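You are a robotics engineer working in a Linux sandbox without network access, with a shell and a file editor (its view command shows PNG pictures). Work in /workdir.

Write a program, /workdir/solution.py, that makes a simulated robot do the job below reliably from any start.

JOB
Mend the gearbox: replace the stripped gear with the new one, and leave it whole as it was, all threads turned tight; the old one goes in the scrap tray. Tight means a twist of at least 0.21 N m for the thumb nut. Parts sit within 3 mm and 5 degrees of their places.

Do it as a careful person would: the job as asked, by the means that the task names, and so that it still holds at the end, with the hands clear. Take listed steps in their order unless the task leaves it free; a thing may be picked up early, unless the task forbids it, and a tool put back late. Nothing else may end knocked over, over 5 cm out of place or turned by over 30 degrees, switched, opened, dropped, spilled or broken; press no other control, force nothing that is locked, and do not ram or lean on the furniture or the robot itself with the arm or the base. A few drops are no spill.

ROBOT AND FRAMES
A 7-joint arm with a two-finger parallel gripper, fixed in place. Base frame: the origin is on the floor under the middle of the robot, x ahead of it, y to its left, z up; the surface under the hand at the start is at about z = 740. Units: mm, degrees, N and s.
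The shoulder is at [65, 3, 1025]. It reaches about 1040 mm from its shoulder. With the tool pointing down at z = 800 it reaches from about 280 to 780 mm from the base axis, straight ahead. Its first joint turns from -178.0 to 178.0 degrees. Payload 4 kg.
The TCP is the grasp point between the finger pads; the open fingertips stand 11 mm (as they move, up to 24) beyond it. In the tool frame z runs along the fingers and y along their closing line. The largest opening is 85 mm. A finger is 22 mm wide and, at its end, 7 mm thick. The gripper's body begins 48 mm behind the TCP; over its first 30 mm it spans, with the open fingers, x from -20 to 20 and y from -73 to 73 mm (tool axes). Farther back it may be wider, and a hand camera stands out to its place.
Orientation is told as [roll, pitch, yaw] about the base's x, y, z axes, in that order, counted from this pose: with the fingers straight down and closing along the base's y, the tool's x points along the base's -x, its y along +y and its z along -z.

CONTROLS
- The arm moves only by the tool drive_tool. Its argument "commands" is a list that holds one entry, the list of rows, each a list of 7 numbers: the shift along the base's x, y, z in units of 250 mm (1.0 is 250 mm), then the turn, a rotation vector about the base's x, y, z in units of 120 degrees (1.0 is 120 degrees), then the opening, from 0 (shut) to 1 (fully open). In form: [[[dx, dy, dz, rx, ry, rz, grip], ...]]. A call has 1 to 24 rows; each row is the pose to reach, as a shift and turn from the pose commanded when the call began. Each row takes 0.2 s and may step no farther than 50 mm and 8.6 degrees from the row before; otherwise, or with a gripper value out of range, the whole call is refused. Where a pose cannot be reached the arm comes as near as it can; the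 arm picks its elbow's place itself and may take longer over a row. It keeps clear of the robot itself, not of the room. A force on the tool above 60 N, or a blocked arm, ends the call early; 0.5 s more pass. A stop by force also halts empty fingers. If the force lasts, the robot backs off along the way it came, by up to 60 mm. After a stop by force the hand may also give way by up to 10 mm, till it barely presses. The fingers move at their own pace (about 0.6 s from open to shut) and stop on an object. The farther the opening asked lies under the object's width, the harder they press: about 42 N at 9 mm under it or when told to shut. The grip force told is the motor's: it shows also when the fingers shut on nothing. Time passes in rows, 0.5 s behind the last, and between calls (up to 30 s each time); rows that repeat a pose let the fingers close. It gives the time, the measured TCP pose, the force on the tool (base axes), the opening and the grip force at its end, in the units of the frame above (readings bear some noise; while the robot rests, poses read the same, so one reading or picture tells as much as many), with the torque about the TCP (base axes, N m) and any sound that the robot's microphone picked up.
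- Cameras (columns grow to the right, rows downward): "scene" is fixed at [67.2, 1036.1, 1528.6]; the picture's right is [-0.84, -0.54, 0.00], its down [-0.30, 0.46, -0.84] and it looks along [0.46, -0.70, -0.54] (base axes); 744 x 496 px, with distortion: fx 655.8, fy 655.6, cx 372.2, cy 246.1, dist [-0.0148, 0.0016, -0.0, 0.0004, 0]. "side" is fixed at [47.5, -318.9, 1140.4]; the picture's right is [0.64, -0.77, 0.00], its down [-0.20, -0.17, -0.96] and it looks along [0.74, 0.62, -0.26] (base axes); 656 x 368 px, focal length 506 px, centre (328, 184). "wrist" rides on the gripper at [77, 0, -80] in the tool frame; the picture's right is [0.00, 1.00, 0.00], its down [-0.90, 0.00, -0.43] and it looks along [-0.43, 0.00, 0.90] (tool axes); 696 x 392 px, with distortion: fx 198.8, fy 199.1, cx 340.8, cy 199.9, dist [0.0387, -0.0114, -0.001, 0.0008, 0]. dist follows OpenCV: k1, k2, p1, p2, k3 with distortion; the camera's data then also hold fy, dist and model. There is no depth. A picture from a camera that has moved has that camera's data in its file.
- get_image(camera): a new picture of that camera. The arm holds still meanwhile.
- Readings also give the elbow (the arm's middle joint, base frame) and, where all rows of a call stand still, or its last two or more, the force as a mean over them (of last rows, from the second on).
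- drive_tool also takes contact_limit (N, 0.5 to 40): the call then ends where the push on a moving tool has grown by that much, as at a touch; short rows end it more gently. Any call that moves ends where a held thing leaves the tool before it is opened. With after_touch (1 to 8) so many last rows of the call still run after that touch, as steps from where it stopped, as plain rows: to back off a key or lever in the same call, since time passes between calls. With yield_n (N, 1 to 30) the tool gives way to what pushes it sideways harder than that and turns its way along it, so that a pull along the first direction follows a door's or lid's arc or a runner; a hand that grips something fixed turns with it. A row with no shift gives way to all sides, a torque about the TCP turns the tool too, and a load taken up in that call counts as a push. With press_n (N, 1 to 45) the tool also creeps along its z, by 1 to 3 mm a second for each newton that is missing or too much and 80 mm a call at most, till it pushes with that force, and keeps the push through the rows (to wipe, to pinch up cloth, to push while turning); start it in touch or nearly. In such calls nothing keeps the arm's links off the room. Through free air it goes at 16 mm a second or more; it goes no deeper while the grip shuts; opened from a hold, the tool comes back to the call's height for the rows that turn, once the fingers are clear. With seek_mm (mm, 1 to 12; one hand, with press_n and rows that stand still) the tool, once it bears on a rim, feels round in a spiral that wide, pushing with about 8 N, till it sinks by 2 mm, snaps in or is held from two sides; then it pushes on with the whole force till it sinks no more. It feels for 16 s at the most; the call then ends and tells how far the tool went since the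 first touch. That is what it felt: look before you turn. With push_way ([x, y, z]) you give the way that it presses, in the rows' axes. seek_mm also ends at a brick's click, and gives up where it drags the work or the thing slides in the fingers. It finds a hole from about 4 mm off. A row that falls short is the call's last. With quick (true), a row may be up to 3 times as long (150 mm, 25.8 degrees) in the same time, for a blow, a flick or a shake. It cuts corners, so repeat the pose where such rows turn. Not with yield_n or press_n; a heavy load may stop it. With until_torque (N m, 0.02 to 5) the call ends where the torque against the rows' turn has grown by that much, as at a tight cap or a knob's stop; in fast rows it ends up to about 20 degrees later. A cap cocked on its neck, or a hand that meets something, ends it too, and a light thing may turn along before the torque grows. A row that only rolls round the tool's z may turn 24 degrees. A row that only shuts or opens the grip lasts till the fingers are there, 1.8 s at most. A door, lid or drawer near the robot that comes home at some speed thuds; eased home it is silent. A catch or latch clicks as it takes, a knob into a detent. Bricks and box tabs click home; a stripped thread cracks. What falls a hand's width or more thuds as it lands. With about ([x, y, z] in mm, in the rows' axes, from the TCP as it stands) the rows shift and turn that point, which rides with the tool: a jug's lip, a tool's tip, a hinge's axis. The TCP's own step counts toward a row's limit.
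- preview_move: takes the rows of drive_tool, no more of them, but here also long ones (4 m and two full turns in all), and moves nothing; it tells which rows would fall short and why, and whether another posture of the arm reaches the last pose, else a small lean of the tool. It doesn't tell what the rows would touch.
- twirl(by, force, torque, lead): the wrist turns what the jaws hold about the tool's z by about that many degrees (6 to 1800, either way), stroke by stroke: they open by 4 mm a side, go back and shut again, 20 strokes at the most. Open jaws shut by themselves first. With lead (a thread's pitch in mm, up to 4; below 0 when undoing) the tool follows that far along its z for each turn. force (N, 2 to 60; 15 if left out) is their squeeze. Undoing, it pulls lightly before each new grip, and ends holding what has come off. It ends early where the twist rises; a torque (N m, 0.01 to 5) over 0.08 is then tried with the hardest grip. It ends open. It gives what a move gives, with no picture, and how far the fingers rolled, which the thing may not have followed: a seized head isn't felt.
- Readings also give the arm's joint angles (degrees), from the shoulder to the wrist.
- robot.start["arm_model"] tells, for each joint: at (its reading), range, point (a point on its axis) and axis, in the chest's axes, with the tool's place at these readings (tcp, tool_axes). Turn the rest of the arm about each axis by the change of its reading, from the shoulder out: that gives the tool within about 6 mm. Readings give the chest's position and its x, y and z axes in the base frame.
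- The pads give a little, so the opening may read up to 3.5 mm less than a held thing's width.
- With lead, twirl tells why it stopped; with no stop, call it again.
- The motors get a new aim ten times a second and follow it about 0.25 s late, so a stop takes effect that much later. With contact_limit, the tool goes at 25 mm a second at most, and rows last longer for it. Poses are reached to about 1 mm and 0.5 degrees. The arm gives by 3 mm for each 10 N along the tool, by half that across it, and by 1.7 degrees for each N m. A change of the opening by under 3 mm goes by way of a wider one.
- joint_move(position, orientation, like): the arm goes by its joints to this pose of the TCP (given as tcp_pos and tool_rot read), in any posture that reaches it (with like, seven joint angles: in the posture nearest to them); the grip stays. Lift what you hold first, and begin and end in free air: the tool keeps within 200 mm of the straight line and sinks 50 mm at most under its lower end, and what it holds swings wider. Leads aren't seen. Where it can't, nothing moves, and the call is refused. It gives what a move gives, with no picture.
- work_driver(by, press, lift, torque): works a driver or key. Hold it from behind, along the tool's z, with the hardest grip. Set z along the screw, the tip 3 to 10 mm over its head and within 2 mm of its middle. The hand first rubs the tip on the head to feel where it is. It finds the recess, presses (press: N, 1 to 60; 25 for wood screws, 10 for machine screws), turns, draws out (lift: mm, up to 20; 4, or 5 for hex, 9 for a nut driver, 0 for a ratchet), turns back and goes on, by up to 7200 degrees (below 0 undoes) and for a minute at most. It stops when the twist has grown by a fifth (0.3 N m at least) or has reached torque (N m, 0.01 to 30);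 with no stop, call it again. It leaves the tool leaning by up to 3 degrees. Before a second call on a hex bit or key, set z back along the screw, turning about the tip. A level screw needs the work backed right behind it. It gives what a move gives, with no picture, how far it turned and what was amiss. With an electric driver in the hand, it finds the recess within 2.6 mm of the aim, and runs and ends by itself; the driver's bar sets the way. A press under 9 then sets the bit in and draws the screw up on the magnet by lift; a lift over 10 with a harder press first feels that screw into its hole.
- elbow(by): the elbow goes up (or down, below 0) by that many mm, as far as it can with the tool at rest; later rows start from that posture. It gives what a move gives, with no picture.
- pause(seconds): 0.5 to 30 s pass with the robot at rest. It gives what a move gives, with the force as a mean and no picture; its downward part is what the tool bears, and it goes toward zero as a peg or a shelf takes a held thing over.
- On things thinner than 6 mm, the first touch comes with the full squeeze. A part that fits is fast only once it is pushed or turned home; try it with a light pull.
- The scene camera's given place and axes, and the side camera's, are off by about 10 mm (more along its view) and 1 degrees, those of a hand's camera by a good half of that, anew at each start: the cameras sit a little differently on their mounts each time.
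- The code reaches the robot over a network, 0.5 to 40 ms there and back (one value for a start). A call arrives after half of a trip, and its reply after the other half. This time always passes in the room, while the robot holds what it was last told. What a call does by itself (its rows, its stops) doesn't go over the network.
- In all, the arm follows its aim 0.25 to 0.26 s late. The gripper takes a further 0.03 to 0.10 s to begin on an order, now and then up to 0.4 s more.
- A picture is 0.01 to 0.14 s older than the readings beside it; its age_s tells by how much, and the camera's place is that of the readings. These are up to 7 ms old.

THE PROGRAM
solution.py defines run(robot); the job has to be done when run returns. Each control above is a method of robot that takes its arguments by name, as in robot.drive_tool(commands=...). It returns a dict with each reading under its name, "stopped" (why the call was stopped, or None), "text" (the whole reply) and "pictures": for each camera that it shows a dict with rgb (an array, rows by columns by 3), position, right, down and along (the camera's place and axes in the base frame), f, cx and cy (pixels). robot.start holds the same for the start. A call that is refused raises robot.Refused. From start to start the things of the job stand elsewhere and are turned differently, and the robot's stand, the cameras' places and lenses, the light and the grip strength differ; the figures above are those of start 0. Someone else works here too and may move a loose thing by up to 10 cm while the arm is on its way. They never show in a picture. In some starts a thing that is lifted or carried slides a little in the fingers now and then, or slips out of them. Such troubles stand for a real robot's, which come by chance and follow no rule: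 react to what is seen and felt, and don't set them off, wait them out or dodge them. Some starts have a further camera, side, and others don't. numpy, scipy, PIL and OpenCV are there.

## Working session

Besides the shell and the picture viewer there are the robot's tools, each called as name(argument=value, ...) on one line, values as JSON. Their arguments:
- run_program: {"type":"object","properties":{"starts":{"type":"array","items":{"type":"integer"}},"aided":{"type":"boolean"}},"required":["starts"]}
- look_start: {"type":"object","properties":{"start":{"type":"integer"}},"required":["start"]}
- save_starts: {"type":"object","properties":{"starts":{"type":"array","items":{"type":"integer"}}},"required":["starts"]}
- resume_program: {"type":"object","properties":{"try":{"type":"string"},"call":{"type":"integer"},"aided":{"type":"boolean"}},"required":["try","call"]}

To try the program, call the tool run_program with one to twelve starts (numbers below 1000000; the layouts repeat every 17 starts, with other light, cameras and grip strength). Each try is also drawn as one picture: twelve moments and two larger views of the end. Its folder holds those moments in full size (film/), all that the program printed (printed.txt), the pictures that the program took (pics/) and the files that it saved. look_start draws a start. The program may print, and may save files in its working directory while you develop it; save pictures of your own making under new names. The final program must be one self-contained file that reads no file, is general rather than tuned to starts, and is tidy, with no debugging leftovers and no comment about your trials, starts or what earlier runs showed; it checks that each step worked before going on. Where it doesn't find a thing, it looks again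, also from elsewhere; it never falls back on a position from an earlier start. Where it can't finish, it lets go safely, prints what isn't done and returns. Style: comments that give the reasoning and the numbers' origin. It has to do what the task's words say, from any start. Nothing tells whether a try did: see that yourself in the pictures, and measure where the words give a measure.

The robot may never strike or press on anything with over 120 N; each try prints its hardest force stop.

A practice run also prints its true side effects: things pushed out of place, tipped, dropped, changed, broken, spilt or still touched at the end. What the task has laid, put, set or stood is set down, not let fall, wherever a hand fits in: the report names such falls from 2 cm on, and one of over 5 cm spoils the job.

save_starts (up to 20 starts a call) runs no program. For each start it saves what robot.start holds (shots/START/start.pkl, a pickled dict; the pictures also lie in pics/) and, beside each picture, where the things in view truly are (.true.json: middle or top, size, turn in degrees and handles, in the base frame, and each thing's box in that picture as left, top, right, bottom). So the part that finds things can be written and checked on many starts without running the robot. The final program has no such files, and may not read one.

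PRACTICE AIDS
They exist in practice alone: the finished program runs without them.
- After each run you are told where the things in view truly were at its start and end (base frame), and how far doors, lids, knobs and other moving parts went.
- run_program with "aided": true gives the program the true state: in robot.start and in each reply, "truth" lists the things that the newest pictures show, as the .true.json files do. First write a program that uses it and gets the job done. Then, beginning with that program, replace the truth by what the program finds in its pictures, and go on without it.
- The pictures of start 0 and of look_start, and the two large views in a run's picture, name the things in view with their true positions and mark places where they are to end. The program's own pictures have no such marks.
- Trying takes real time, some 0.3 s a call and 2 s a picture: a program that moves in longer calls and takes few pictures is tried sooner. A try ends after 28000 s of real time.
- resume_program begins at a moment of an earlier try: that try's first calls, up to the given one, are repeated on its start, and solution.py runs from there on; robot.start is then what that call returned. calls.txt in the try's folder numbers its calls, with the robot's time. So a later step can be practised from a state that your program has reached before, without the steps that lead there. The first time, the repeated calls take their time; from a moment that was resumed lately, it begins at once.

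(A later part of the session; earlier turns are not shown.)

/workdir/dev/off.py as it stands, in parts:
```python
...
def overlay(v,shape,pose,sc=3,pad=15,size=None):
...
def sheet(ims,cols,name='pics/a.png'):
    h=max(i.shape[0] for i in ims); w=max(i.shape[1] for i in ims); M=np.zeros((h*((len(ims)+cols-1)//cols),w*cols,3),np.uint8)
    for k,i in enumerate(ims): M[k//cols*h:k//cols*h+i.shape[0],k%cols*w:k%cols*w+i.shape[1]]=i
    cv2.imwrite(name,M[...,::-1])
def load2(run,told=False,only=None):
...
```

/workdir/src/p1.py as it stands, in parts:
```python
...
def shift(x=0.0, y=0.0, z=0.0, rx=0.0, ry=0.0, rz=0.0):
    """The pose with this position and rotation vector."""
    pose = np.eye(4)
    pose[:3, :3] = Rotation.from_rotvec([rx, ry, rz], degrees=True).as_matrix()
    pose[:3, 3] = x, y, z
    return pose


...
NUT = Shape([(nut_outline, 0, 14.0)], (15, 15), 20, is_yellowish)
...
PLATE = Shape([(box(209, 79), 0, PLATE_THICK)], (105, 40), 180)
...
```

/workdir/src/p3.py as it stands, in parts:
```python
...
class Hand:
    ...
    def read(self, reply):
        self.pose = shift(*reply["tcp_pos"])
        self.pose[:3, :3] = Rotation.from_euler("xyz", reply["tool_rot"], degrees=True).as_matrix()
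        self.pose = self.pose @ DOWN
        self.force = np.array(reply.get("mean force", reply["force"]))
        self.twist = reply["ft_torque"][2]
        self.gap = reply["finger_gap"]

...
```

```bash
cd /workdir; cat > dev/t11.py <<'E'
exec(open('dev/off.py').read())
cam,vs,keep=load2('008_start1')
for n,v in vs.items():
    if n>300: print(n,[(o['name'],o.get('centre'),o.get('yaw'),o.get('tilt')) for o in v.truth if any(k in o['name'] for k in ('gearbox','large','small'))])
G=shift(702.86,9.8,751.65,rz=92.32)
ims=[overlay(vs[n],PLATE,G,size=700) for n in (335,380,395,438)]
sheet(ims,2)
E
python3 dev/t11.py
```

```text
305 [('small gear', [593.0, 24.0, 758.0], -90.0, 0), ('large gear', [690.0, -15.0, 788.0], -90.0, 0), ('gearbox cover', [610.0, -256.0, 768.0], -90.0, 0), ('gearbox base', [689.0, 10.0, 784.0], -90.0, 0), ('gearbox kit board', [670.0, 10.0, 751.0], -90.0, 0), ('drive gearbox leaflet', [937.0, 17.0, 873.0], -90.0, 0)]
307 [('small gear', [593.0, 24.0, 758.0], -90.0, 0), ('large gear', [690.0, -15.0, 788.0], -90.0, 0), ('gearbox cover', [610.0, -256.0, 768.0], -90.0, 0), ('gearbox base', [689.0, 10.0, 784.0], -90.0, 0), ('gearbox kit board', [670.0, 10.0, 751.0], -90.0, 0), ('drive gearbox leaflet', [937.0, 17.0, 873.0], -90.0, 0)]
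309 [('small gear', [593.0, 24.0, 758.0], -90.0, 0), ('large gear', [690.0, -15.0, 788.0], -90.0, 0), ('gearbox cover', [610.0, -256.0, 768.0], -90.0, 0), ('gearbox kit board', [670.0, 10.0, 751.0], -90.0, 0), ('gearbox base', [689.0, 10.0, 784.0], -90.0, 0), ('drive gearbox leaflet', [937.0, 17.0, 873.0], -90.0, 0)]
311 [('small gear', [593.0, 24.0, 758.0], -90.0, 0), ('large gear', [690.0, -15.0, 788.0], -90.0, 0), ('gearbox cover', [610.0, -256.0, 768.0], -90.0, 0), ('gearbox kit board', [670.0, 10.0, 751.0], -90.0, 0), ('gearbox base', [689.0, 10.0, 784.0], -90.0, 0), ('drive gearbox leaflet', [937.0, 17.0, 873.0], -90.0, 0)]
317 [('small gear', [690.0, 26.0, 824.0], -90.0, 0), ('large gear', [690.0, -15.0, 788.0], -90.0, 0), ('gearbox cover', [610.0, -256.0, 768.0], -90.0, 0), ('gearbox base', [689.0, 10.0, 784.0], -90.0, 0), ('gearbox kit board', [670.0, 10.0, 751.0], -90.0, 0), ('drive gearbox leaflet', [937.0, 17.0, 873.0], -90.0, 0)]
323 [('small gear', [690.0, 27.0, 788.0], -90.0, 0), ('large gear', [690.0, -15.0, 788.0], -90.0, 0), ('gearbox cover', [610.0, -256.0, 768.0], -90.0, 0), ('gearbox base', [689.0, 10.0, 784.0], -90.0, 0), ('gearbox kit board', [670.0, 10.0, 751.0], -90.0, 0), ('drive gearbox leaflet', [937.0, 17.0, 873.0], -90.0, 0)]
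325 [('small gear', [690.0, 27.0, 788.0], -90.0, 0), ('large gear', [690.0, -15.0, 788.0], -90.0, 0), ('gearbox cover', [610.0, -256.0, 768.0], -90.0, 0), ('gearbox base', [689.0, 10.0, 784.0], -90.0, 0), ('gearbox kit board', [670.0, 10.0, 751.0], -90.0, 0), ('drive gearbox leaflet', [937.0, 17.0, 873.0], -90.0, 0)]
327 [('small gear', [690.0, 27.0, 788.0], -90.0, 0), ('large gear', [690.0, -15.0, 788.0], -90.0, 0), ('gearbox cover', [610.0, -256.0, 768.0], -90.0, 0), ('gearbox kit board', [670.0, 10.0, 751.0], -90.0, 0), ('gearbox base', [689.0, 10.0, 784.0], -90.0, 0)]
329 [('small gear', [690.0, 27.0, 788.0], -90.0, 0), ('large gear', [690.0, -15.0, 788.0], -90.0, 0), ('gearbox cover', [610.0, -256.0, 768.0], -90.0, 0), ('gearbox kit board', [670.0, 10.0, 751.0], -90.0, 0), ('gearbox base', [689.0, 10.0, 784.0], -90.0, 0), ('drive gearbox leaflet', [937.0, 17.0, 873.0], -90.0, 0)]
335 [('small gear', [690.0, 27.0, 788.0], -90.0, 0), ('large gear', [690.0, -15.0, 788.0], -90.0, 0), ('gearbox cover', [689.0, 11.0, 837.0], -90.0, 0), ('gearbox base', [689.0, 10.0, 784.0], -90.0, 0), ('gearbox kit board', [670.0, 10.0, 751.0], -90.0, 0), ('drive gearbox leaflet', [937.0, 17.0, 873.0], -90.0, 0)]
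372 [('small gear', [690.0, 27.0, 788.0], -90.0, 0), ('large gear', [690.0, -15.0, 788.0], -90.0, 0), ('gearbox cover', [610.0, -240.0, 768.0], -90.0, 0), ('gearbox kit board', [670.0, 10.0, 751.0], -90.0, 0), ('gearbox base', [689.0, 10.0, 784.0], -90.0, 0)]
374 [('small gear', [690.0, 27.0, 788.0], -90.0, 0), ('large gear', [690.0, -15.0, 788.0], -90.0, 0), ('gearbox cover', [610.0, -240.0, 768.0], -90.0, 0), ('gearbox kit board', [670.0, 10.0, 751.0], -90.0, 0), ('gearbox base', [689.0, 10.0, 784.0], -90.0, 0), ('drive gearbox leaflet', [937.0, 17.0, 873.0], -90.0, 0)]
380 [('small gear', [690.0, 27.0, 788.0], -90.0, 0), ('large gear', [690.0, -15.0, 788.0], -90.0, 0), ('gearbox cover', [703.0, 10.0, 836.0], -88.0, 1), ('gearbox base', [689.0, 10.0, 784.0], -90.0, 0), ('gearbox kit board', [670.0, 10.0, 751.0], -90.0, 0), ('drive gearbox leaflet', [937.0, 17.0, 873.0], -90.0, 0)]
387 [('small gear', [690.0, 27.0, 788.0], -90.0, 0), ('large gear', [690.0, -15.0, 788.0], -90.0, 0), ('gearbox cover', [610.0, -241.0, 768.0], -90.0, 0), ('gearbox kit board', [670.0, 10.0, 751.0], -90.0, 0), ('gearbox base', [689.0, 10.0, 784.0], -90.0, 0)]
389 [('small gear', [690.0, 27.0, 788.0], -90.0, 0), ('large gear', [690.0, -15.0, 788.0], -90.0, 0), ('gearbox cover', [610.0, -241.0, 768.0], -90.0, 0), ('gearbox kit board', [670.0, 10.0, 751.0], -90.0, 0), ('gearbox base', [689.0, 10.0, 784.0], -90.0, 0), ('drive gearbox leaflet', [937.0, 17.0, 873.0], -90.0, 0)]
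395 [('small gear', [690.0, 27.0, 788.0], -90.0, 0), ('large gear', [690.0, -15.0, 788.0], -90.0, 0), ('gearbox cover', [704.0, 11.0, 834.0], -87.0, 3), ('gearbox base', [689.0, 10.0, 784.0], -90.0, 0), ('gearbox kit board', [670.0, 10.0, 751.0], -90.0, 0), ('drive gearbox leaflet', [937.0, 17.0, 873.0], -90.0, 0)]
402 [('small gear', [690.0, 27.0, 788.0], -90.0, 0), ('large gear', [690.0, -15.0, 788.0], -90.0, 0), ('gearbox cover', [610.0, -240.0, 768.0], -90.0, 0), ('gearbox kit board', [670.0, 10.0, 751.0], -90.0, 0), ('gearbox base', [689.0, 10.0, 784.0], -90.0, 0)]
404 [('small gear', [690.0, 27.0, 788.0], -90.0, 0), ('large gear', [690.0, -15.0, 788.0], -90.0, 0), ('gearbox cover', [610.0, -240.0, 768.0], -90.0, 0), ('gearbox kit board', [670.0, 10.0, 751.0], -90.0, 0), ('gearbox base', [689.0, 10.0, 784.0], -90.0, 0), ('drive gearbox leaflet', [937.0, 17.0, 873.0], -90.0, 0)]
415 [('small gear', [690.0, 27.0, 788.0], -90.0, 0), ('large gear', [690.0, -15.0, 788.0], -90.0, 0), ('gearbox cover', [611.0, -240.0, 768.0], -90.0, 0), ('gearbox kit board', [670.0, 10.0, 751.0], -90.0, 0), ('gearbox base', [689.0, 10.0, 784.0], -90.0, 0)]
417 [('small gear', [690.0, 27.0, 788.0], -90.0, 0), ('large gear', [690.0, -15.0, 788.0], -90.0, 0), ('gearbox cover', [611.0, -240.0, 768.0], -90.0, 0), ('gearbox kit board', [670.0, 10.0, 751.0], -90.0, 0), ('gearbox base', [689.0, 10.0, 784.0], -90.0, 0), ('drive gearbox leaflet', [937.0, 17.0, 873.0], -90.0, 0)]
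423 [('small gear', [690.0, 27.0, 788.0], -90.0, 0), ('large gear', [690.0, -15.0, 788.0], -90.0, 0), ('gearbox cover', [704.0, 11.0, 836.0], -88.0, 3), ('gearbox base', [689.0, 10.0, 784.0], -90.0, 0), ('gearbox kit board', [670.0, 10.0, 751.0], -90.0, 0), ('drive gearbox leaflet', [937.0, 17.0, 873.0], -90.0, 0)]
430 [('small gear', [690.0, 27.0, 788.0], -90.0, 0), ('large gear', [690.0, -15.0, 788.0], -90.0, 0), ('gearbox cover', [611.0, -239.0, 768.0], -90.0, 0), ('gearbox kit board', [670.0, 10.0, 751.0], -90.0, 0), ('gearbox base', [689.0, 10.0, 784.0], -90.0, 0)]
432 [('small gear', [690.0, 27.0, 788.0], -90.0, 0), ('large gear', [690.0, -15.0, 788.0], -90.0, 0), ('gearbox cover', [611.0, -239.0, 768.0], -90.0, 0), ('gearbox kit board', [670.0, 10.0, 751.0], -90.0, 0), ('gearbox base', [689.0, 10.0, 784.0], -90.0, 0), ('drive gearbox leaflet', [937.0, 17.0, 873.0], -90.0, 0)]
438 [('small gear', [690.0, 27.0, 788.0], -90.0, 0), ('large gear', [690.0, -15.0, 788.0], -90.0, 0), ('gearbox cover', [705.0, 12.0, 836.0], -88.0, 2), ('gearbox base', [689.0, 10.0, 784.0], -90.0, 0), ('gearbox kit board', [670.0, 10.0, 751.0], -90.0, 0), ('drive gearbox leaflet', [937.0, 17.0, 873.0], -90.0, 0)]
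```

View /workdir/pics/a.png

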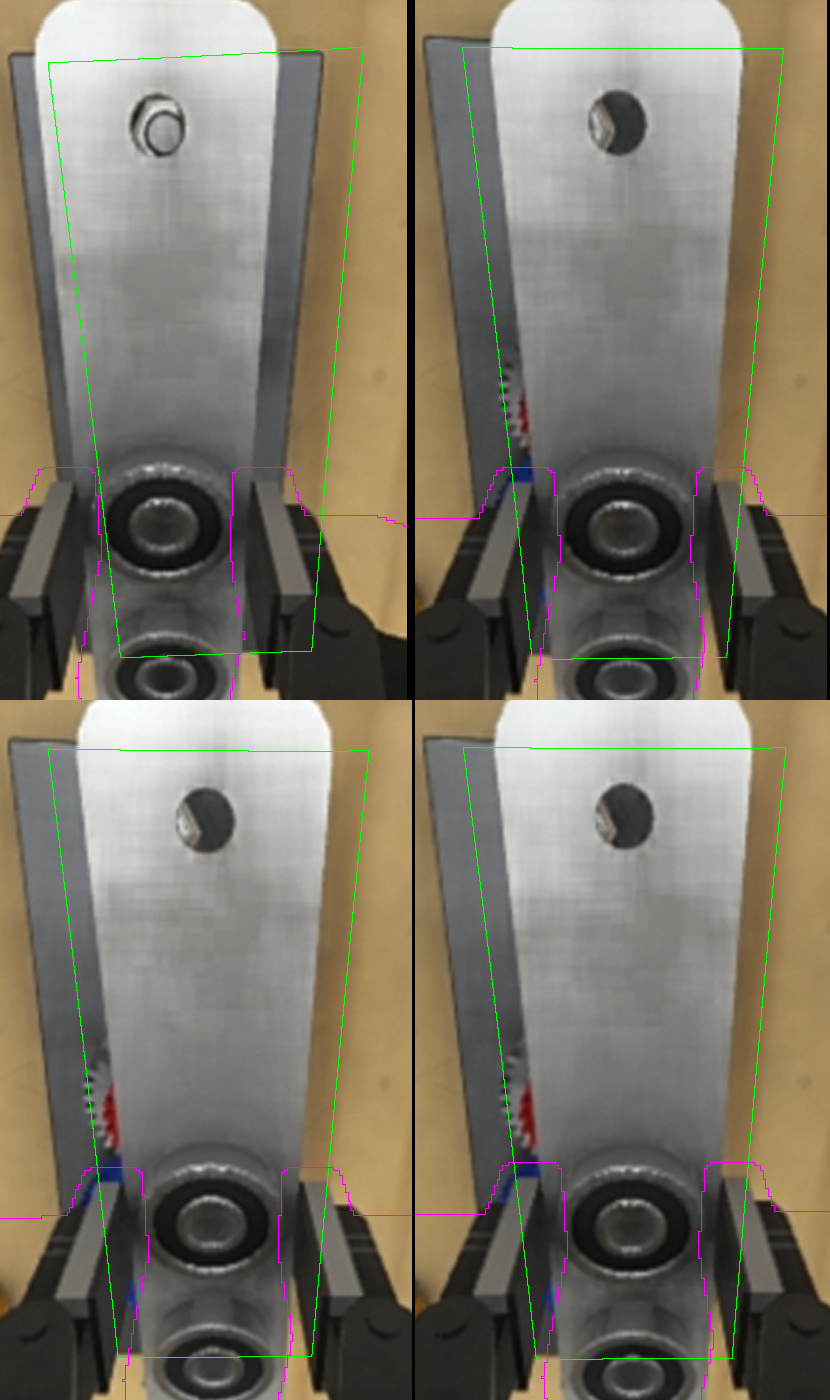

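```bash
cd /workdir; for s in 7 10 14; do echo == $s; grep -E '##|hold|plate' runs/008_start$s/notes.txt | cut -c1-150; done
```

```text
== 7
0 0 ## find the gearbox, the new gear and the tray
38 52 ## take off the thumb nut
42 59 plate [689.7  -39.54 751.51  90.23   0.  ] moved [0.5  0.35 0.   0.2  0.  ] 0.59
108 194 ## take off the thumb nut
112 197 plate [689.58 -39.5  751.51  90.09   0.  ] moved [ 0.04  0.13  0.   -0.14  0.  ] 0.56
178 329 ## take off the cover
182 333 plate [689.29 -39.25 751.51  90.23   0.  ] moved [0.26 0.29 0.   0.14 0.  ] 0.56
195 350 ## take off the small gear
199 354 plate [689.43 -39.22 751.51  90.23   0.  ] moved [ 0.03 -0.14  0.    0.    0.  ] 0.61
212 374 ## take off the large gear
216 378 plate [689.56 -39.65 751.51  90.21   0.  ] moved [-0.43 -0.13  0.   -0.02  0.  ] 0.51
229 396 ## put the stripped gear in the scrap tray
237 405 plate [689.31 -39.47 751.51  90.28   0.  ] moved [0.18 0.25 0.   0.06 0.  ] 0.61
254 427 ## fit the new gear
264 443 hold new gear [ 0.29  0.36  0.   -0.2   0.  ] 0.54 free [-0.1  -0.1  -0.72 -0.37  0.65] 0.53
264 443 plate [689.57 -39.05 751.51  90.12   0.  ] moved [ 0.42 -0.26  0.   -0.15  0.  ] 0.61
266 448 ##    peck new gear short 22.0 0
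268 450 ##    peck new gear short 22.2 1
270 452 ##    peck new gear short 23.0 2
272 456 ##    peck new gear short 12.4 3
274 459 ##    peck new gear short 7.6 1
276 461 ##    peck new gear short 7.8 1
284 470 plate [689.64 -39.18 751.51  90.16   0.  ] moved [-0.13 -0.07  0.    0.04  0.  ] 0.64
284 470 ## fit the large gear
294 486 hold large gear [ 0.63  0.08 -0.   -0.06  0.  ] 0.42 free [ 1.71  0.06  1.31 -0.2   1.63] 0.41
294 486 plate [689.57 -40.02 751.51  90.1    0.  ] moved [-0.84  0.08  0.   -0.06  0.  ] 0.50
302 498 plate [689.24 -39.59 751.51  90.15   0.  ] moved [0.43 0.32 0.   0.04 0.  ] 0.56
302 498 ## fit the small gear
312 511 hold small gear [ 0.3  -0.01  0.    0.45  0.  ] 0.30 free [-0.63  1.3  -1.75  0.79  2.91] 0.33
312 511 plate [689.72 -39.01 751.51  90.3    0.  ] moved [ 0.58 -0.48  0.    0.16  0.  ] 0.50
314 516 ##    peck small gear short 3.3 0
322 524 plate [689.46 -39.28 751.51  90.16   0.  ] moved [-0.26  0.26  0.   -0.14  0.  ] 0.60
322 524 ## fit the cover
332 538 hold cover [ 0.35  0.02  0.   -0.04  0.  ] 0.62 free [ 0.36  0.05 -0.05 -0.07  0.27] 0.62
332 538 plate [689.53 -39.76 751.51  90.33   0.  ] moved [-0.49 -0.07  0.    0.16  0.  ] 0.50
340 549 plate [689.36 -39.2  751.51  90.24   0.  ] moved [ 0.56  0.17  0.   -0.09  0.  ] 0.58
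340 549 ## screw the thumb nut tight
350 562 hold thumb nut [-0.01 -0.02  0.   -0.27  0.  ] 0.37 free [-3.39  0.03 -3.77 -0.19  2.23] 0.44
350 562 plate [689.   -39.62 751.51  90.17   0.  ] moved [-0.41  0.36  0.   -0.07  0.  ] 0.48
417 683 ##    tight at height 0.6
423 689 plate [689.16 -39.58 751.51  90.19   0.  ] moved [ 0.03 -0.16  0.    0.01  0.  ] 0.58
423 689 ## screw the thumb nut tight
433 700 hold thumb nut [-0.15 -0.08 -0.    0.81  0.  ] 0.30 free [-4.4  -4.61 -6.83  0.65  4.24] 0.52
433 700 plate [689.65 -39.84 751.51  90.14   0.  ] moved [-0.26 -0.49  0.   -0.05  0.  ] 0.61
439 707 ##   trouble: the thumb nut is not between the fingers
455 724 hold thumb nut [ 0.52 -0.63  0.    2.34  0.  ] 0.25 free [ -1.28  -6.72 -10.8    0.06   4.97] 0.53
455 724 plate [689.89 -40.2  751.51  90.16   0.  ] moved [-0.36 -0.24  0.    0.02  0.  ] 0.56
461 730 ##   trouble: the thumb nut is not between the fingers
477 748 hold thumb nut [ 0.11  0.13  0.   -0.64  0.  ] 0.37 free [-2.25 -6.29 -7.73  1.16  3.56] 0.54
477 748 plate [689.5  -39.9  751.51  89.96   0.  ] moved [ 0.3   0.39  0.   -0.2   0.  ] 0.64
483 755 ##   trouble: the thumb nut is not between the fingers
499 771 hold thumb nut [-0.07  0.01  0.    0.04  0.  ] 0.38 free [ 0.76 -5.25 -6.03  0.9   1.74] 0.44
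499 771 plate [690.04 -40.08 751.51  90.21   0.  ] moved [-0.18 -0.55  0.    0.25  0.  ] 0.61
566 895 ##    tight at height 0.6
572 901 plate [688.97 -39.4  751.51  90.28   0.  ] moved [0.68 1.07 0.   0.08 0.  ] 0.56
== 10
0 0 ## find the gearbox, the new gear and the tray
38 52 ## take off the thumb nut
42 58 plate [640.13   9.95 751.87  90.     0.  ] moved [-0.01 -0.11  0.   -0.01  0.  ] 0.46
108 187 ## take off the thumb nut
112 190 plate [639.98  10.16 751.87  90.07   0.  ] moved [0.21 0.15 0.   0.08 0.  ] 0.45
178 320 ## take off the cover
182 323 plate [639.89  10.03 751.87  90.07   0.  ] moved [-0.14  0.09  0.    0.    0.  ] 0.46
195 341 ## take off the small gear
199 345 plate [639.78   9.99 751.87  90.16   0.  ] moved [-0.03  0.12  0.    0.09  0.  ] 0.42
212 361 ## take off the large gear
216 365 plate [639.77   9.97 751.87  90.12   0.  ] moved [-0.03  0.01  0.   -0.05  0.  ] 0.42
221 373 ##   trouble: stopped in row 6: the held thing left the tool; the commanded pose is now the measured one
228 379 plate [639.78   9.75 751.87  90.06   0.  ] moved [-0.22 -0.01  0.   -0.06  0.  ] 0.43
241 399 ## put the stripped gear in the scrap tray
249 407 plate [639.91  10.21 751.87  90.16   0.  ] moved [ 0.46 -0.13  0.    0.1   0.  ] 0.46
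266 429 ## fit the new gear
274 441 ##   trouble: the fingers shut to 0 mm, which is not the new gear
290 463 hold new gear [ 1.97  3.51 -0.    0.2   0.  ] 0.23 free [-0.33 -0.96 -5.86 -0.26  1.69] 0.43
290 463 plate [639.92  10.46 751.87  90.22   0.  ] moved [ 0.25 -0.01  0.    0.06  0.  ] 0.52
292 468 ##    peck new gear short 21.4 0
294 470 ##    peck new gear short 17.1 1
296 473 ##    peck new gear short 10.4 1
304 483 plate [639.89  10.16 751.87  90.02   0.  ] moved [-0.3   0.03  0.   -0.2   0.  ] 0.44
304 483 ## fit the large gear
314 497 hold large gear [ 0.07 -0.06  0.    0.18  0.  ] 0.47 free [ 0.92 -0.01  1.04  0.26  0.41] 0.48
314 497 plate [639.96  10.12 751.87  89.91   0.  ] moved [-0.04 -0.07  0.   -0.11  0.  ] 0.29
322 508 plate [639.81  10.03 751.87  90.12   0.  ] moved [-0.08  0.15  0.    0.21  0.  ] 0.46
322 508 ## fit the small gear
332 521 hold small gear [-0.08 -0.13  0.   -0.37  0.  ] 0.34 free [-0.13  0.01 -0.14 -0.48  0.46] 0.34
332 521 plate [639.97  10.53 751.87  90.11   0.  ] moved [ 0.5  -0.16  0.   -0.01  0.  ] 0.42
340 532 plate [640.01  10.42 751.87  90.06   0.  ] moved [-0.12 -0.03  0.   -0.05  0.  ] 0.44
340 532 ## fit the cover
350 546 hold cover [-0.03 -0.15  0.   -0.01  0.  ] 0.53 free [-0.05 -0.22 -0.1   0.03  0.52] 0.53
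350 546 plate [639.58   9.98 751.87  90.06   0.  ] moved [-0.43  0.42  0.   -0.    0.  ] 0.40
358 556 plate [639.83  10.4  751.87  90.14   0.  ] moved [ 0.41 -0.24  0.    0.08  0.  ] 0.45
358 556 ## screw the thumb nut tight
368 570 hold thumb nut [-0.23 -0.16  0.    0.25  0.  ] 0.37 free [-4.97 -1.01 -4.89  0.49  4.02] 0.44
368 570 plate [640.37   9.85 751.87  89.88   0.  ] moved [-0.55 -0.54  0.   -0.26  0.  ] 0.40
435 688 ##    tight at height 0.6
441 693 plate [640.04  10.04 751.87  90.09   0.  ] moved [0.19 0.33 0.   0.21 0.  ] 0.46
441 693 ## screw the thumb nut tight
451 706 hold thumb nut [-0.21 -0.3   0.   -1.25  0.  ] 0.31 free [-4.74 -1.78 -4.73 -0.62  5.72] 0.46
451 706 plate [639.73   9.42 751.87  90.2    0.  ] moved [-0.62  0.31  0.    0.11  0.  ] 0.53
457 712 ##   trouble: the thumb nut is not between the fingers
473 728 hold thumb nut [-0.2  -0.79 -0.   -1.02  0.  ] 0.21 free [ -1.2   -7.32 -10.38   0.53   6.97] 0.45
473 728 plate [640.16   9.31 751.87  90.26   0.  ] moved [-0.12 -0.43  0.    0.06  0.  ] 0.50
479 735 ##   trouble: the thumb nut is not between the fingers
495 751 hold thumb nut [ 0.11 -0.56 -0.   -1.39  0.  ] 0.36 free [-0.67 -6.03 -5.42 -0.25  5.91] 0.47
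495 751 plate [639.97   9.5  751.87  90.26   0.  ] moved [0.2  0.19 0.   0.   0.  ] 0.52
562 867 ##    tight at height 0.6
568 872 plate [639.57  10.42 751.87  90.19   0.  ] moved [ 0.91  0.39  0.   -0.07  0.  ] 0.45
== 14
0 0 ## find the gearbox, the new gear and the tray
38 54 ## take off the thumb nut
42 60 plate [739.76 110.31 752.14  90.15   0.  ] moved [0.37 0.35 0.   0.21 0.  ] 0.59
108 205 ## take off the thumb nut
112 208 plate [739.69 110.47 752.14  90.16   0.  ] moved [0.15 0.07 0.   0.01 0.  ] 0.56
178 355 ## take off the cover
182 359 plate [739.09 110.59 752.14  90.38   0.  ] moved [0.12 0.6  0.   0.21 0.  ] 0.59
195 376 ## take off the small gear
199 380 plate [739.09 110.39 752.14  90.36   0.  ] moved [-0.2   0.01  0.   -0.02  0.  ] 0.53
212 398 ## take off the large gear
216 402 plate [739.   110.56 752.14  90.4    0.  ] moved [0.17 0.08 0.   0.04 0.  ] 0.55
229 419 ## put the stripped gear in the scrap tray
237 431 plate [739.13 110.8  752.14  90.36   0.  ] moved [ 0.24 -0.13  0.   -0.04  0.  ] 0.53
254 455 ## fit the new gear
262 469 ##   trouble: the fingers shut to 0 mm, which is not the new gear
278 491 hold new gear [-0.11  0.24 -0.   -0.21  0.  ] 0.44 free [-0.33  0.18 -0.13 -0.1   0.7 ] 0.45
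278 491 plate [738.95 110.47 752.14  90.21   0.  ] moved [-0.33  0.19  0.   -0.14  0.  ] 0.61
280 497 ##    peck new gear short 11.6 0
282 500 ##    peck new gear short 10.0 1
284 502 ##    peck new gear short 4.3 2
286 505 ##    peck new gear short 4.3 1
288 507 ##    peck new gear short 5.0 2
296 514 plate [739.36 110.93 752.14  90.32   0.  ] moved [ 0.45 -0.41  0.    0.11  0.  ] 0.56
296 514 ## fit the large gear
306 528 hold large gear [-0.57  0.19  0.   -0.23  0.  ] 0.50 free [ 0.35  0.2   1.   -0.17  1.2 ] 0.50
306 528 plate [739.09 109.99 752.14  90.17   0.  ] moved [-0.93  0.27  0.   -0.15  0.  ] 0.36
314 540 plate [738.94 110.22 752.14  90.41   0.  ] moved [0.23 0.15 0.   0.24 0.  ] 0.54
314 540 ## fit the small gear
324 553 hold small gear [ 0.24  0.08  0.   -0.21  0.  ] 0.34 free [-0.5   1.54 -1.92 -0.    0.95] 0.35
324 553 plate [738.79 110.41 752.14  90.31   0.  ] moved [ 0.2   0.15  0.   -0.1   0.  ] 0.60
332 564 plate [739.13 111.07 752.14  90.31   0.  ] moved [ 0.65 -0.34  0.   -0.01  0.  ] 0.61
332 564 ## fit the cover
342 578 hold cover [-0.16  0.22 -0.   -0.14  0.  ] 0.59 free [-0.19  0.17 -0.31 -0.12  0.43] 0.60
342 578 plate [739.55 110.11 752.14  90.24   0.  ] moved [-0.96 -0.42  0.   -0.07  0.  ] 0.49
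344 582 ##    peck cover short 14.1 0
346 584 ##    peck cover short 14.0 1
354 593 plate [739.06 110.5  752.14  90.35   0.  ] moved [0.39 0.49 0.   0.11 0.  ] 0.58
354 593 ## screw the thumb nut tight
364 605 hold thumb nut [-0.54  0.26  0.   -0.31  0.  ] 0.54 free [-4.    0.87 -3.26 -0.42  2.48] 0.48
364 605 plate [739.03 110.37 752.14  90.49   0.  ] moved [-0.13  0.03  0.    0.13  0.  ] 0.52
431 735 ##    tight at height 0.6
437 740 plate [739.15 110.49 752.14  90.27   0.  ] moved [ 0.13 -0.12  0.   -0.22  0.  ] 0.58
437 740 ## screw the thumb nut tight
447 752 hold thumb nut [-0.39  0.37  0.   -0.5   0.  ] 0.31 free [-7.5  -1.12 -6.23  0.23  6.91] 0.47
447 752 plate [739.51 110.46 752.14  90.28   0.  ] moved [-0.04 -0.36  0.    0.01  0.  ] 0.55
453 760 ##   trouble: the thumb nut is not between the fingers
469 780 hold thumb nut [-0.07  0.29  0.   -0.38  0.  ] 0.44 free [-1.94 -1.38 -2.99  0.26  3.91] 0.52
469 780 plate [738.84 109.91 752.14  89.97   0.  ] moved [-0.54  0.67  0.   -0.31  0.  ] 0.70
536 916 ##    tight at height 0.6
542 922 plate [738.8  110.62 752.14  90.23   0.  ] moved [0.71 0.04 0.   0.25 0.  ] 0.59
```

```bash
cd /workdir; awk '$1>=266 && $1<=304' runs/008_start10/notes.txt | cut -c1-220; echo; awk '$1>=254 && $1<=292' runs/008_start14/notes.txt | grep -v ' drive ' | cut -c1-220
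```

```text
266 429   candidate stripped gear [695.66 225.2  755.67  92.99   1.03] [0.51 0.47] [ 0.28 -0.26]
266 429 FOUND stripped gear [695.66 224.95 755.46  92.94   0.  ] ERR [-0.34 -0.05 -0.39] yaw -0.1 true tilt 0
266 429 ## fit the new gear
267 433 drive 13 {} [ 723.8 -203.   859.3  269.9    0.     0. ] miss [-2.46  1.01  0.57  0.    0.    0.1 ] F [ 0.31 -0.4   0.28] Tz 0.01 gap 85.30 
269 434 drive 4 {} [ 722.4 -140.2  858.   270.    -0.1    0. ] miss [ 0.34 -0.39  1.87 -0.   -0.1  -0.  ] F [-0.02  0.54  0.11] Tz -0.01 gap 85.30 
270 434   candidate new gear [ 722.74 -140.6   751.96   32.8     1.84] [0.62 0.53] [ 0.01 -0.03]
270 434 FOUND new gear [ 722.94 -140.98  751.87   32.88    0.  ] ERR [-0.06  0.02  0.02] yaw -0.1 true tilt 0
270 434 seated? new gear [-167.92  -82.61  -17.9   -57.28    0.  ]
270 434 grasp new gear 12.31 [ 722.94 -140.98  776.31  272.88    0.      0.  ] 58.50
271 437 drive 1 {} [ 722.4 -141.2  859.   272.6   -0.1   -0.1] miss [-0.19 -0.55  0.87 -0.1  -0.1   0.28] F [ 0.  -0.2  0.1] Tz 0.04 gap 58.40 
272 438 drive 2 {} [ 723.9 -141.1  794.2  272.6   -0.1   -0. ] miss [-0.17  0.95 -1.89  0.   -0.1   0.28] F [1.4 0.2 0.2] Tz -0.01 gap 58.40 
273 440 drive 5 {'contact_limit': 5} [ 723.1 -139.9  776.3  272.6   -0.1   -0. ] miss [ 1.07  0.21  0.01  0.   -0.1   0.28] F [-0.6  0.4  1.3] Tz 0.02 gap 58.40 
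274 441 drive 1 {} [ 723.1  -139.9   776.3   273.     -0.1    -0.01] miss [ 0.98  0.2   0.01 -0.   -0.09 -0.14] F [ 0.33  0.32 -0.08] Tz 0.03 gap 0.00 
274 441 ##   trouble: the fingers shut to 0 mm, which is not the new gear
275 442 drive 1 {} [ 723.   -139.9   776.3   273.     -0.1    -0.01] miss [ 0.99  0.1   0.01 -0.   -0.09 -0.14] F [-0.13  0.03 -0.07] Tz 0.00 gap 58.70 
276 444 drive 3 {} [ 722.7  -142.2   858.3   273.     -0.1    -0.01] miss [-1.3  -0.32  1.57 -0.   -0.09 -0.14] F [0.7 0.1 0.5] Tz -0.01 gap 58.70 
277 446 drive 4 {} [ 724.2 -201.4  859.6  270.3    0.2   -0.1] miss [-0.42  1.26  0.27 -0.1   0.2  -0.3 ] F [-0.16 -0.18  0.03] Tz -0.03 gap 85.30 
279 447 drive 4 {} [ 723.2 -139.1  860.2  270.3    0.2   -0.1] miss [ 1.88  0.26 -0.33 -0.1   0.2  -0.3 ] F [-0.18 -0.16 -0.08] Tz 0.02 gap 85.30 
280 447   candidate new gear [ 722.67 -141.4   753.36   63.31    4.88] [0.01 0.02] [ 0.19 -0.43]
280 447   candidate new gear [ 708.63 -221.87  751.92   36.26    0.25] [0.69 0.68] [ 0.02 -0.04]
281 451 drive 6 {} [ 701.3 -279.2  858.3  269.9    0.1   -0.1] miss [-0.14 -0.25  1.57 -0.1   0.1   0.1 ] F [ 0.   -0.64 -0.06] Tz 0.01 gap 85.30 
283 452 drive 4 {} [ 710.3 -221.8  859.7  270.     0.1   -0.1] miss [ 0.07  1.67  0.17 -0.1   0.1   0.  ] F [-0.2   0.27  0.28] Tz 0.01 gap 85.30 
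284 452   candidate new gear [ 708.64 -221.4   752.46   36.35    1.6 ] [0.55 0.54] [ 0.02 -0.05]
284 452 FOUND new gear [ 708.35 -221.66  751.87   36.23    0.  ] ERR [0.35 0.34 0.02] yaw 0.2 true tilt 0
284 452 seated? new gear [-248.56  -67.8   -17.9   -53.93    0.  ]
284 452 grasp new gear 12.37 [ 708.35 -221.66  776.31  276.23    0.      0.  ] 58.50
285 455 drive 1 {} [ 709.5  -220.8   860.    276.1     0.17    0.32] miss [ 0.73  1.24 -0.13  0.3   0.2   0.13] F [-0.1 -0.1 -1.2] Tz 0.01 gap 58.40 
286 456 drive 2 {} [ 708.6  -220.3   792.6   276.2     0.08    0.21] miss [ 1.33  0.4  -0.29  0.2   0.1   0.03] F [ 0.1 -0.4  1.2] Tz 0.02 gap 58.40 
287 458 drive 5 {'contact_limit': 5} [ 709.   -221.    775.9   276.2     0.08    0.21] miss [0.59 0.72 0.41 0.2  0.1  0.03] F [ 0.2 -0.2  0.9] Tz 0.01 gap 58.40 
288 459 drive 1 {} [ 708.7  -221.2   776.1   276.1    -0.01    0.1 ] miss [ 0.37  0.34  0.18  0.08 -0.01  0.12] F [ 0.05 -0.08  0.25] Tz 0.02 gap 44.30 
289 463 drive 14 {} [638.5  27.2 841.6 270.3   0.    0. ] miss [ 0.07 -1.4   1.   -0.1  -0.   -0.27] F [ 0.6 -0.5 -1.4] Tz 0.03 gap 44.30 
290 463 hold new gear [ 1.97  3.51 -0.    0.2   0.  ] 0.23 free [-0.33 -0.96 -5.86 -0.26  1.69] 0.43
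290 463 FOUND new gear [638.5   26.78 817.37  30.43   0.1 ] ERR [-0.51  0.78  5.52] yaw 0.4 true tilt 0
290 463 FOUND new gear [638.71  25.78 811.51  30.16   1.69] ERR [-0.3  -0.04 -0.34] yaw 0.2 true tilt 0
290 463 plate [639.92  10.46 751.87  90.22   0.  ] moved [ 0.25 -0.01  0.    0.06  0.  ] 0.52
291 464 drive 1 {} [638.9   27.9  836.4  270.3    1.7    0.21] miss [ 0.39 -0.83  0.6   0.04  0.01  0.05] F [ 0.7 -0.2 -1.2] Tz 0.00 gap 44.30 
292 468 drive 24 {'contact_limit': 3} [640.1   26.7  821.3  270.3    1.6    0.31] miss [-0.82  0.4  -0.03  0.13 -0.09  0.05] F [ 0.2 -2.9 -1. ] Tz 0.03 gap 44.30 stopped in row 14: the force on the tool changed by as muc
292 468 insert new gear short 21.4 0
292 468 ##    peck new gear short 21.4 0
293 468 drive 2 {} [640.2   27.5  823.1  270.3    1.6    0.31] miss [ 0.01  0.47 -0.3   0.14 -0.09  0.05] F [-0.4 -1.7  0.6] Tz 0.01 gap 44.30 
294 470 drive 18 {'contact_limit': 3} [640.1   26.6  817.   270.2    1.6    0.31] miss [-0.9   0.33 -0.03  0.12 -0.08  0.15] F [ 0.4 -3.3 -0.6] Tz -0.01 gap 44.30 stopped in row 6: the force on the tool changed by as muc
294 470 insert new gear short 17.1 1
294 470 ##    peck new gear short 17.1 1
295 471 drive 2 {} [639.8   26.7  818.3  270.2    1.5    0.21] miss [-0.81  0.06  0.18  0.03 -0.18  0.15] F [ 2.3 -3.3 -3. ] Tz -0.02 gap 44.30 
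296 473 drive 15 {'contact_limit': 3} [640.1   26.5  810.3  270.3    1.6    0.31] miss [-1.    0.36 -0.03  0.14 -0.09  0.05] F [ 1.9 -2.8 -2.1] Tz -0.01 gap 44.30 stopped in row 8: the force on the tool changed by as muc
296 473 insert new gear short 10.4 1
296 473 ##    peck new gear short 10.4 1
297 474 drive 2 {} [640.2   26.7  811.8  270.31   1.6    0.41] miss [-0.8   0.46 -0.02  0.24 -0.09  0.05] F [-0.4 -3.3 -2.5] Tz -0.01 gap 44.30 
298 477 drive 10 {'contact_limit': 3} [639.9   26.6  800.7  270.2    1.6    0.31] miss [-0.83  0.15 -2.34  0.13 -0.08  0.15] F [ 0.4 -2.7 -0.7] Tz 0.00 gap 44.30 
298 477 insert new gear short 0.8 1
299 478 drive 1 {} [639.9   27.8  800.1  270.2    1.6    0.31] miss [ 0.35  0.16 -1.7   0.13 -0.08  0.15] F [-0.18 -0.9  -0.07] Tz 0.00 gap 58.70 
300 479 drive 2 {} [639.1   26.7  860.2  270.2    1.6    0.31] miss [-0.79 -0.64 -0.35  0.13 -0.08  0.15] F [-0.3 -0.6  0.1] Tz 0.01 gap 58.70 
301 481 drive 4 {} [639.6 -33.8 860.4 269.9   0.1   0.2] miss [ 0.18 -0.35 -0.53  0.2   0.1   0.1 ] F [-0.04 -0.34  0.23] Tz 0.03 gap 85.30 
303 483 drive 4 {} [638.8  25.4 861.3 269.9   0.1   0.2] miss [-0.62 -1.15 -1.43  0.2   0.1   0.1 ] F [0.03 0.11 0.07] Tz 0.00 gap 85.30 
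304 483   candidate new gear [639.82  26.58 769.84  30.2    0.45] [0.52 0.5 ] [ 0.   -0.02]
304 483 FOUND new gear [639.8   26.46 769.77  30.19   0.  ] ERR [-0.2  -0.54 -0.08] yaw 0.2 true tilt 0
304 483 plate [639.89  10.16 751.87  90.02   0.  ] moved [-0.3   0.03  0.   -0.2   0.  ] 0.44
304 483 seated? new gear [ -0.2    0.08   0.   -59.83   0.  ]
304 483 ## fit the large gear

254 455   candidate stripped gear [790.61 325.13 754.27  22.53   3.02] [0.53 0.54] [ 0.23 -0.23]
254 455 FOUND stripped gear [790.24 324.58 752.14  22.55   0.  ] ERR [ 0.24  0.58 -3.71] yaw 0.6 true tilt 0
254 455 ## fit the new gear
258 461   candidate new gear [708.2  -61.73 752.13  70.71   0.44] [0.62 0.6 ] [ 0.02 -0.04]
258 461 FOUND new gear [708.23 -61.82 752.14  70.7    0.  ] ERR [0.23 0.18 0.29] yaw -0.3 true tilt 0
258 461 seated? new gear [-188.92   31.98  -17.9   -19.66    0.  ]
258 461 grasp new gear 13.84 [708.23 -61.82 776.59 190.7    0.     0.  ] 58.50
262 469 ##   trouble: the fingers shut to 0 mm, which is not the new gear
268 475   candidate new gear [707.4  -61.59 752.76  81.23   2.81] [0.01 0.02] [ 0.18 -0.41]
268 475   candidate new gear [ 751.95 -129.49  752.85   74.33    0.71] [0.69 0.68] [ 0.02 -0.03]
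272 480   candidate new gear [ 752.17 -129.52  752.28   74.24    2.35] [0.65 0.58] [ 0.03 -0.05]
272 480 FOUND new gear [ 752.17 -130.06  752.14   74.2     0.  ] ERR [ 0.17 -0.06  0.29] yaw 0.2 true tilt 0
272 480 seated? new gear [-257.44  -11.54  -17.9   -16.16    0.  ]
272 480 grasp new gear 13.14 [ 752.17 -130.06  776.59  254.2     0.      0.  ] 58.50
278 491 hold new gear [-0.11  0.24 -0.   -0.21  0.  ] 0.44 free [-0.33  0.18 -0.13 -0.1   0.7 ] 0.45
278 491 FOUND new gear [737.61 127.84 819.74  90.2    0.14] ERR [-0.38 -0.15  0.89] yaw 0.2 true tilt 0
278 491 FOUND new gear [737.37 127.72 819.75  89.99   0.14] ERR [-0.62 -0.27  0.9 ] yaw -0.0 true tilt 0
278 491 plate [738.95 110.47 752.14  90.21   0.  ] moved [-0.33  0.19  0.   -0.14  0.  ] 0.61
280 497 insert new gear short 11.6 0
280 497 ##    peck new gear short 11.6 0
282 500 insert new gear short 10.0 1
282 500 ##    peck new gear short 10.0 1
284 502 insert new gear short 4.3 2
284 502 ##    peck new gear short 4.3 2
286 505 insert new gear short 4.3 1
286 505 ##    peck new gear short 4.3 1
288 507 insert new gear short 5.0 2
288 507 ##    peck new gear short 5.0 2
290 510 insert new gear short 0.1 3
```

```bash
cd /workdir; cat > dev/t12.py <<'E'
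exec(open('dev/off.py').read())
ims=[]
for run,ns in (('008_start7',(350,433,455)),('008_start10',(368,473)),('008_start14',(447,))):
    cam,vs,keep=load2(run,only=ns)
    for n,v in vs.items():
        o=max([o for o in v.truth if 'nut' in o['name']],key=lambda o:o['centre'][2]); print(n,o['centre'],o['yaw'],o['tilt'],o.get('size'), v.tool[:3,3])
        pose=shift(*o['centre'],rz=o['yaw'])@shift(z=-7)
        ims.append(overlay(v,NUT,pose,size=400))
sheet(ims,3)
E
python3 dev/t12.py
```

```text
350 [689.0, -125.0, 835.0] -97.0 0 [30.0, 30.0, 14.0] [ 688.9 -124.   853.2]
433 [688.0, 46.0, 837.0] -176.0 0 [30.0, 30.0, 14.0] [688.3  47.2 856.6]
455 [691.0, 45.0, 837.0] 157.0 180 [30.0, 30.0, 14.0] [691.   45.9 854.7]
368 [640.0, -76.0, 837.0] -157.0 1 [30.0, 30.0, 14.0] [640.4 -76.5 856.6]
473 [639.0, 94.0, 837.0] 157.0 180 [30.0, 30.0, 14.0] [638.8  95.3 856.6]
447 [738.0, 197.0, 836.0] -116.0 1 [30.0, 30.0, 14.0] [738.5 197.4 854.9]
```

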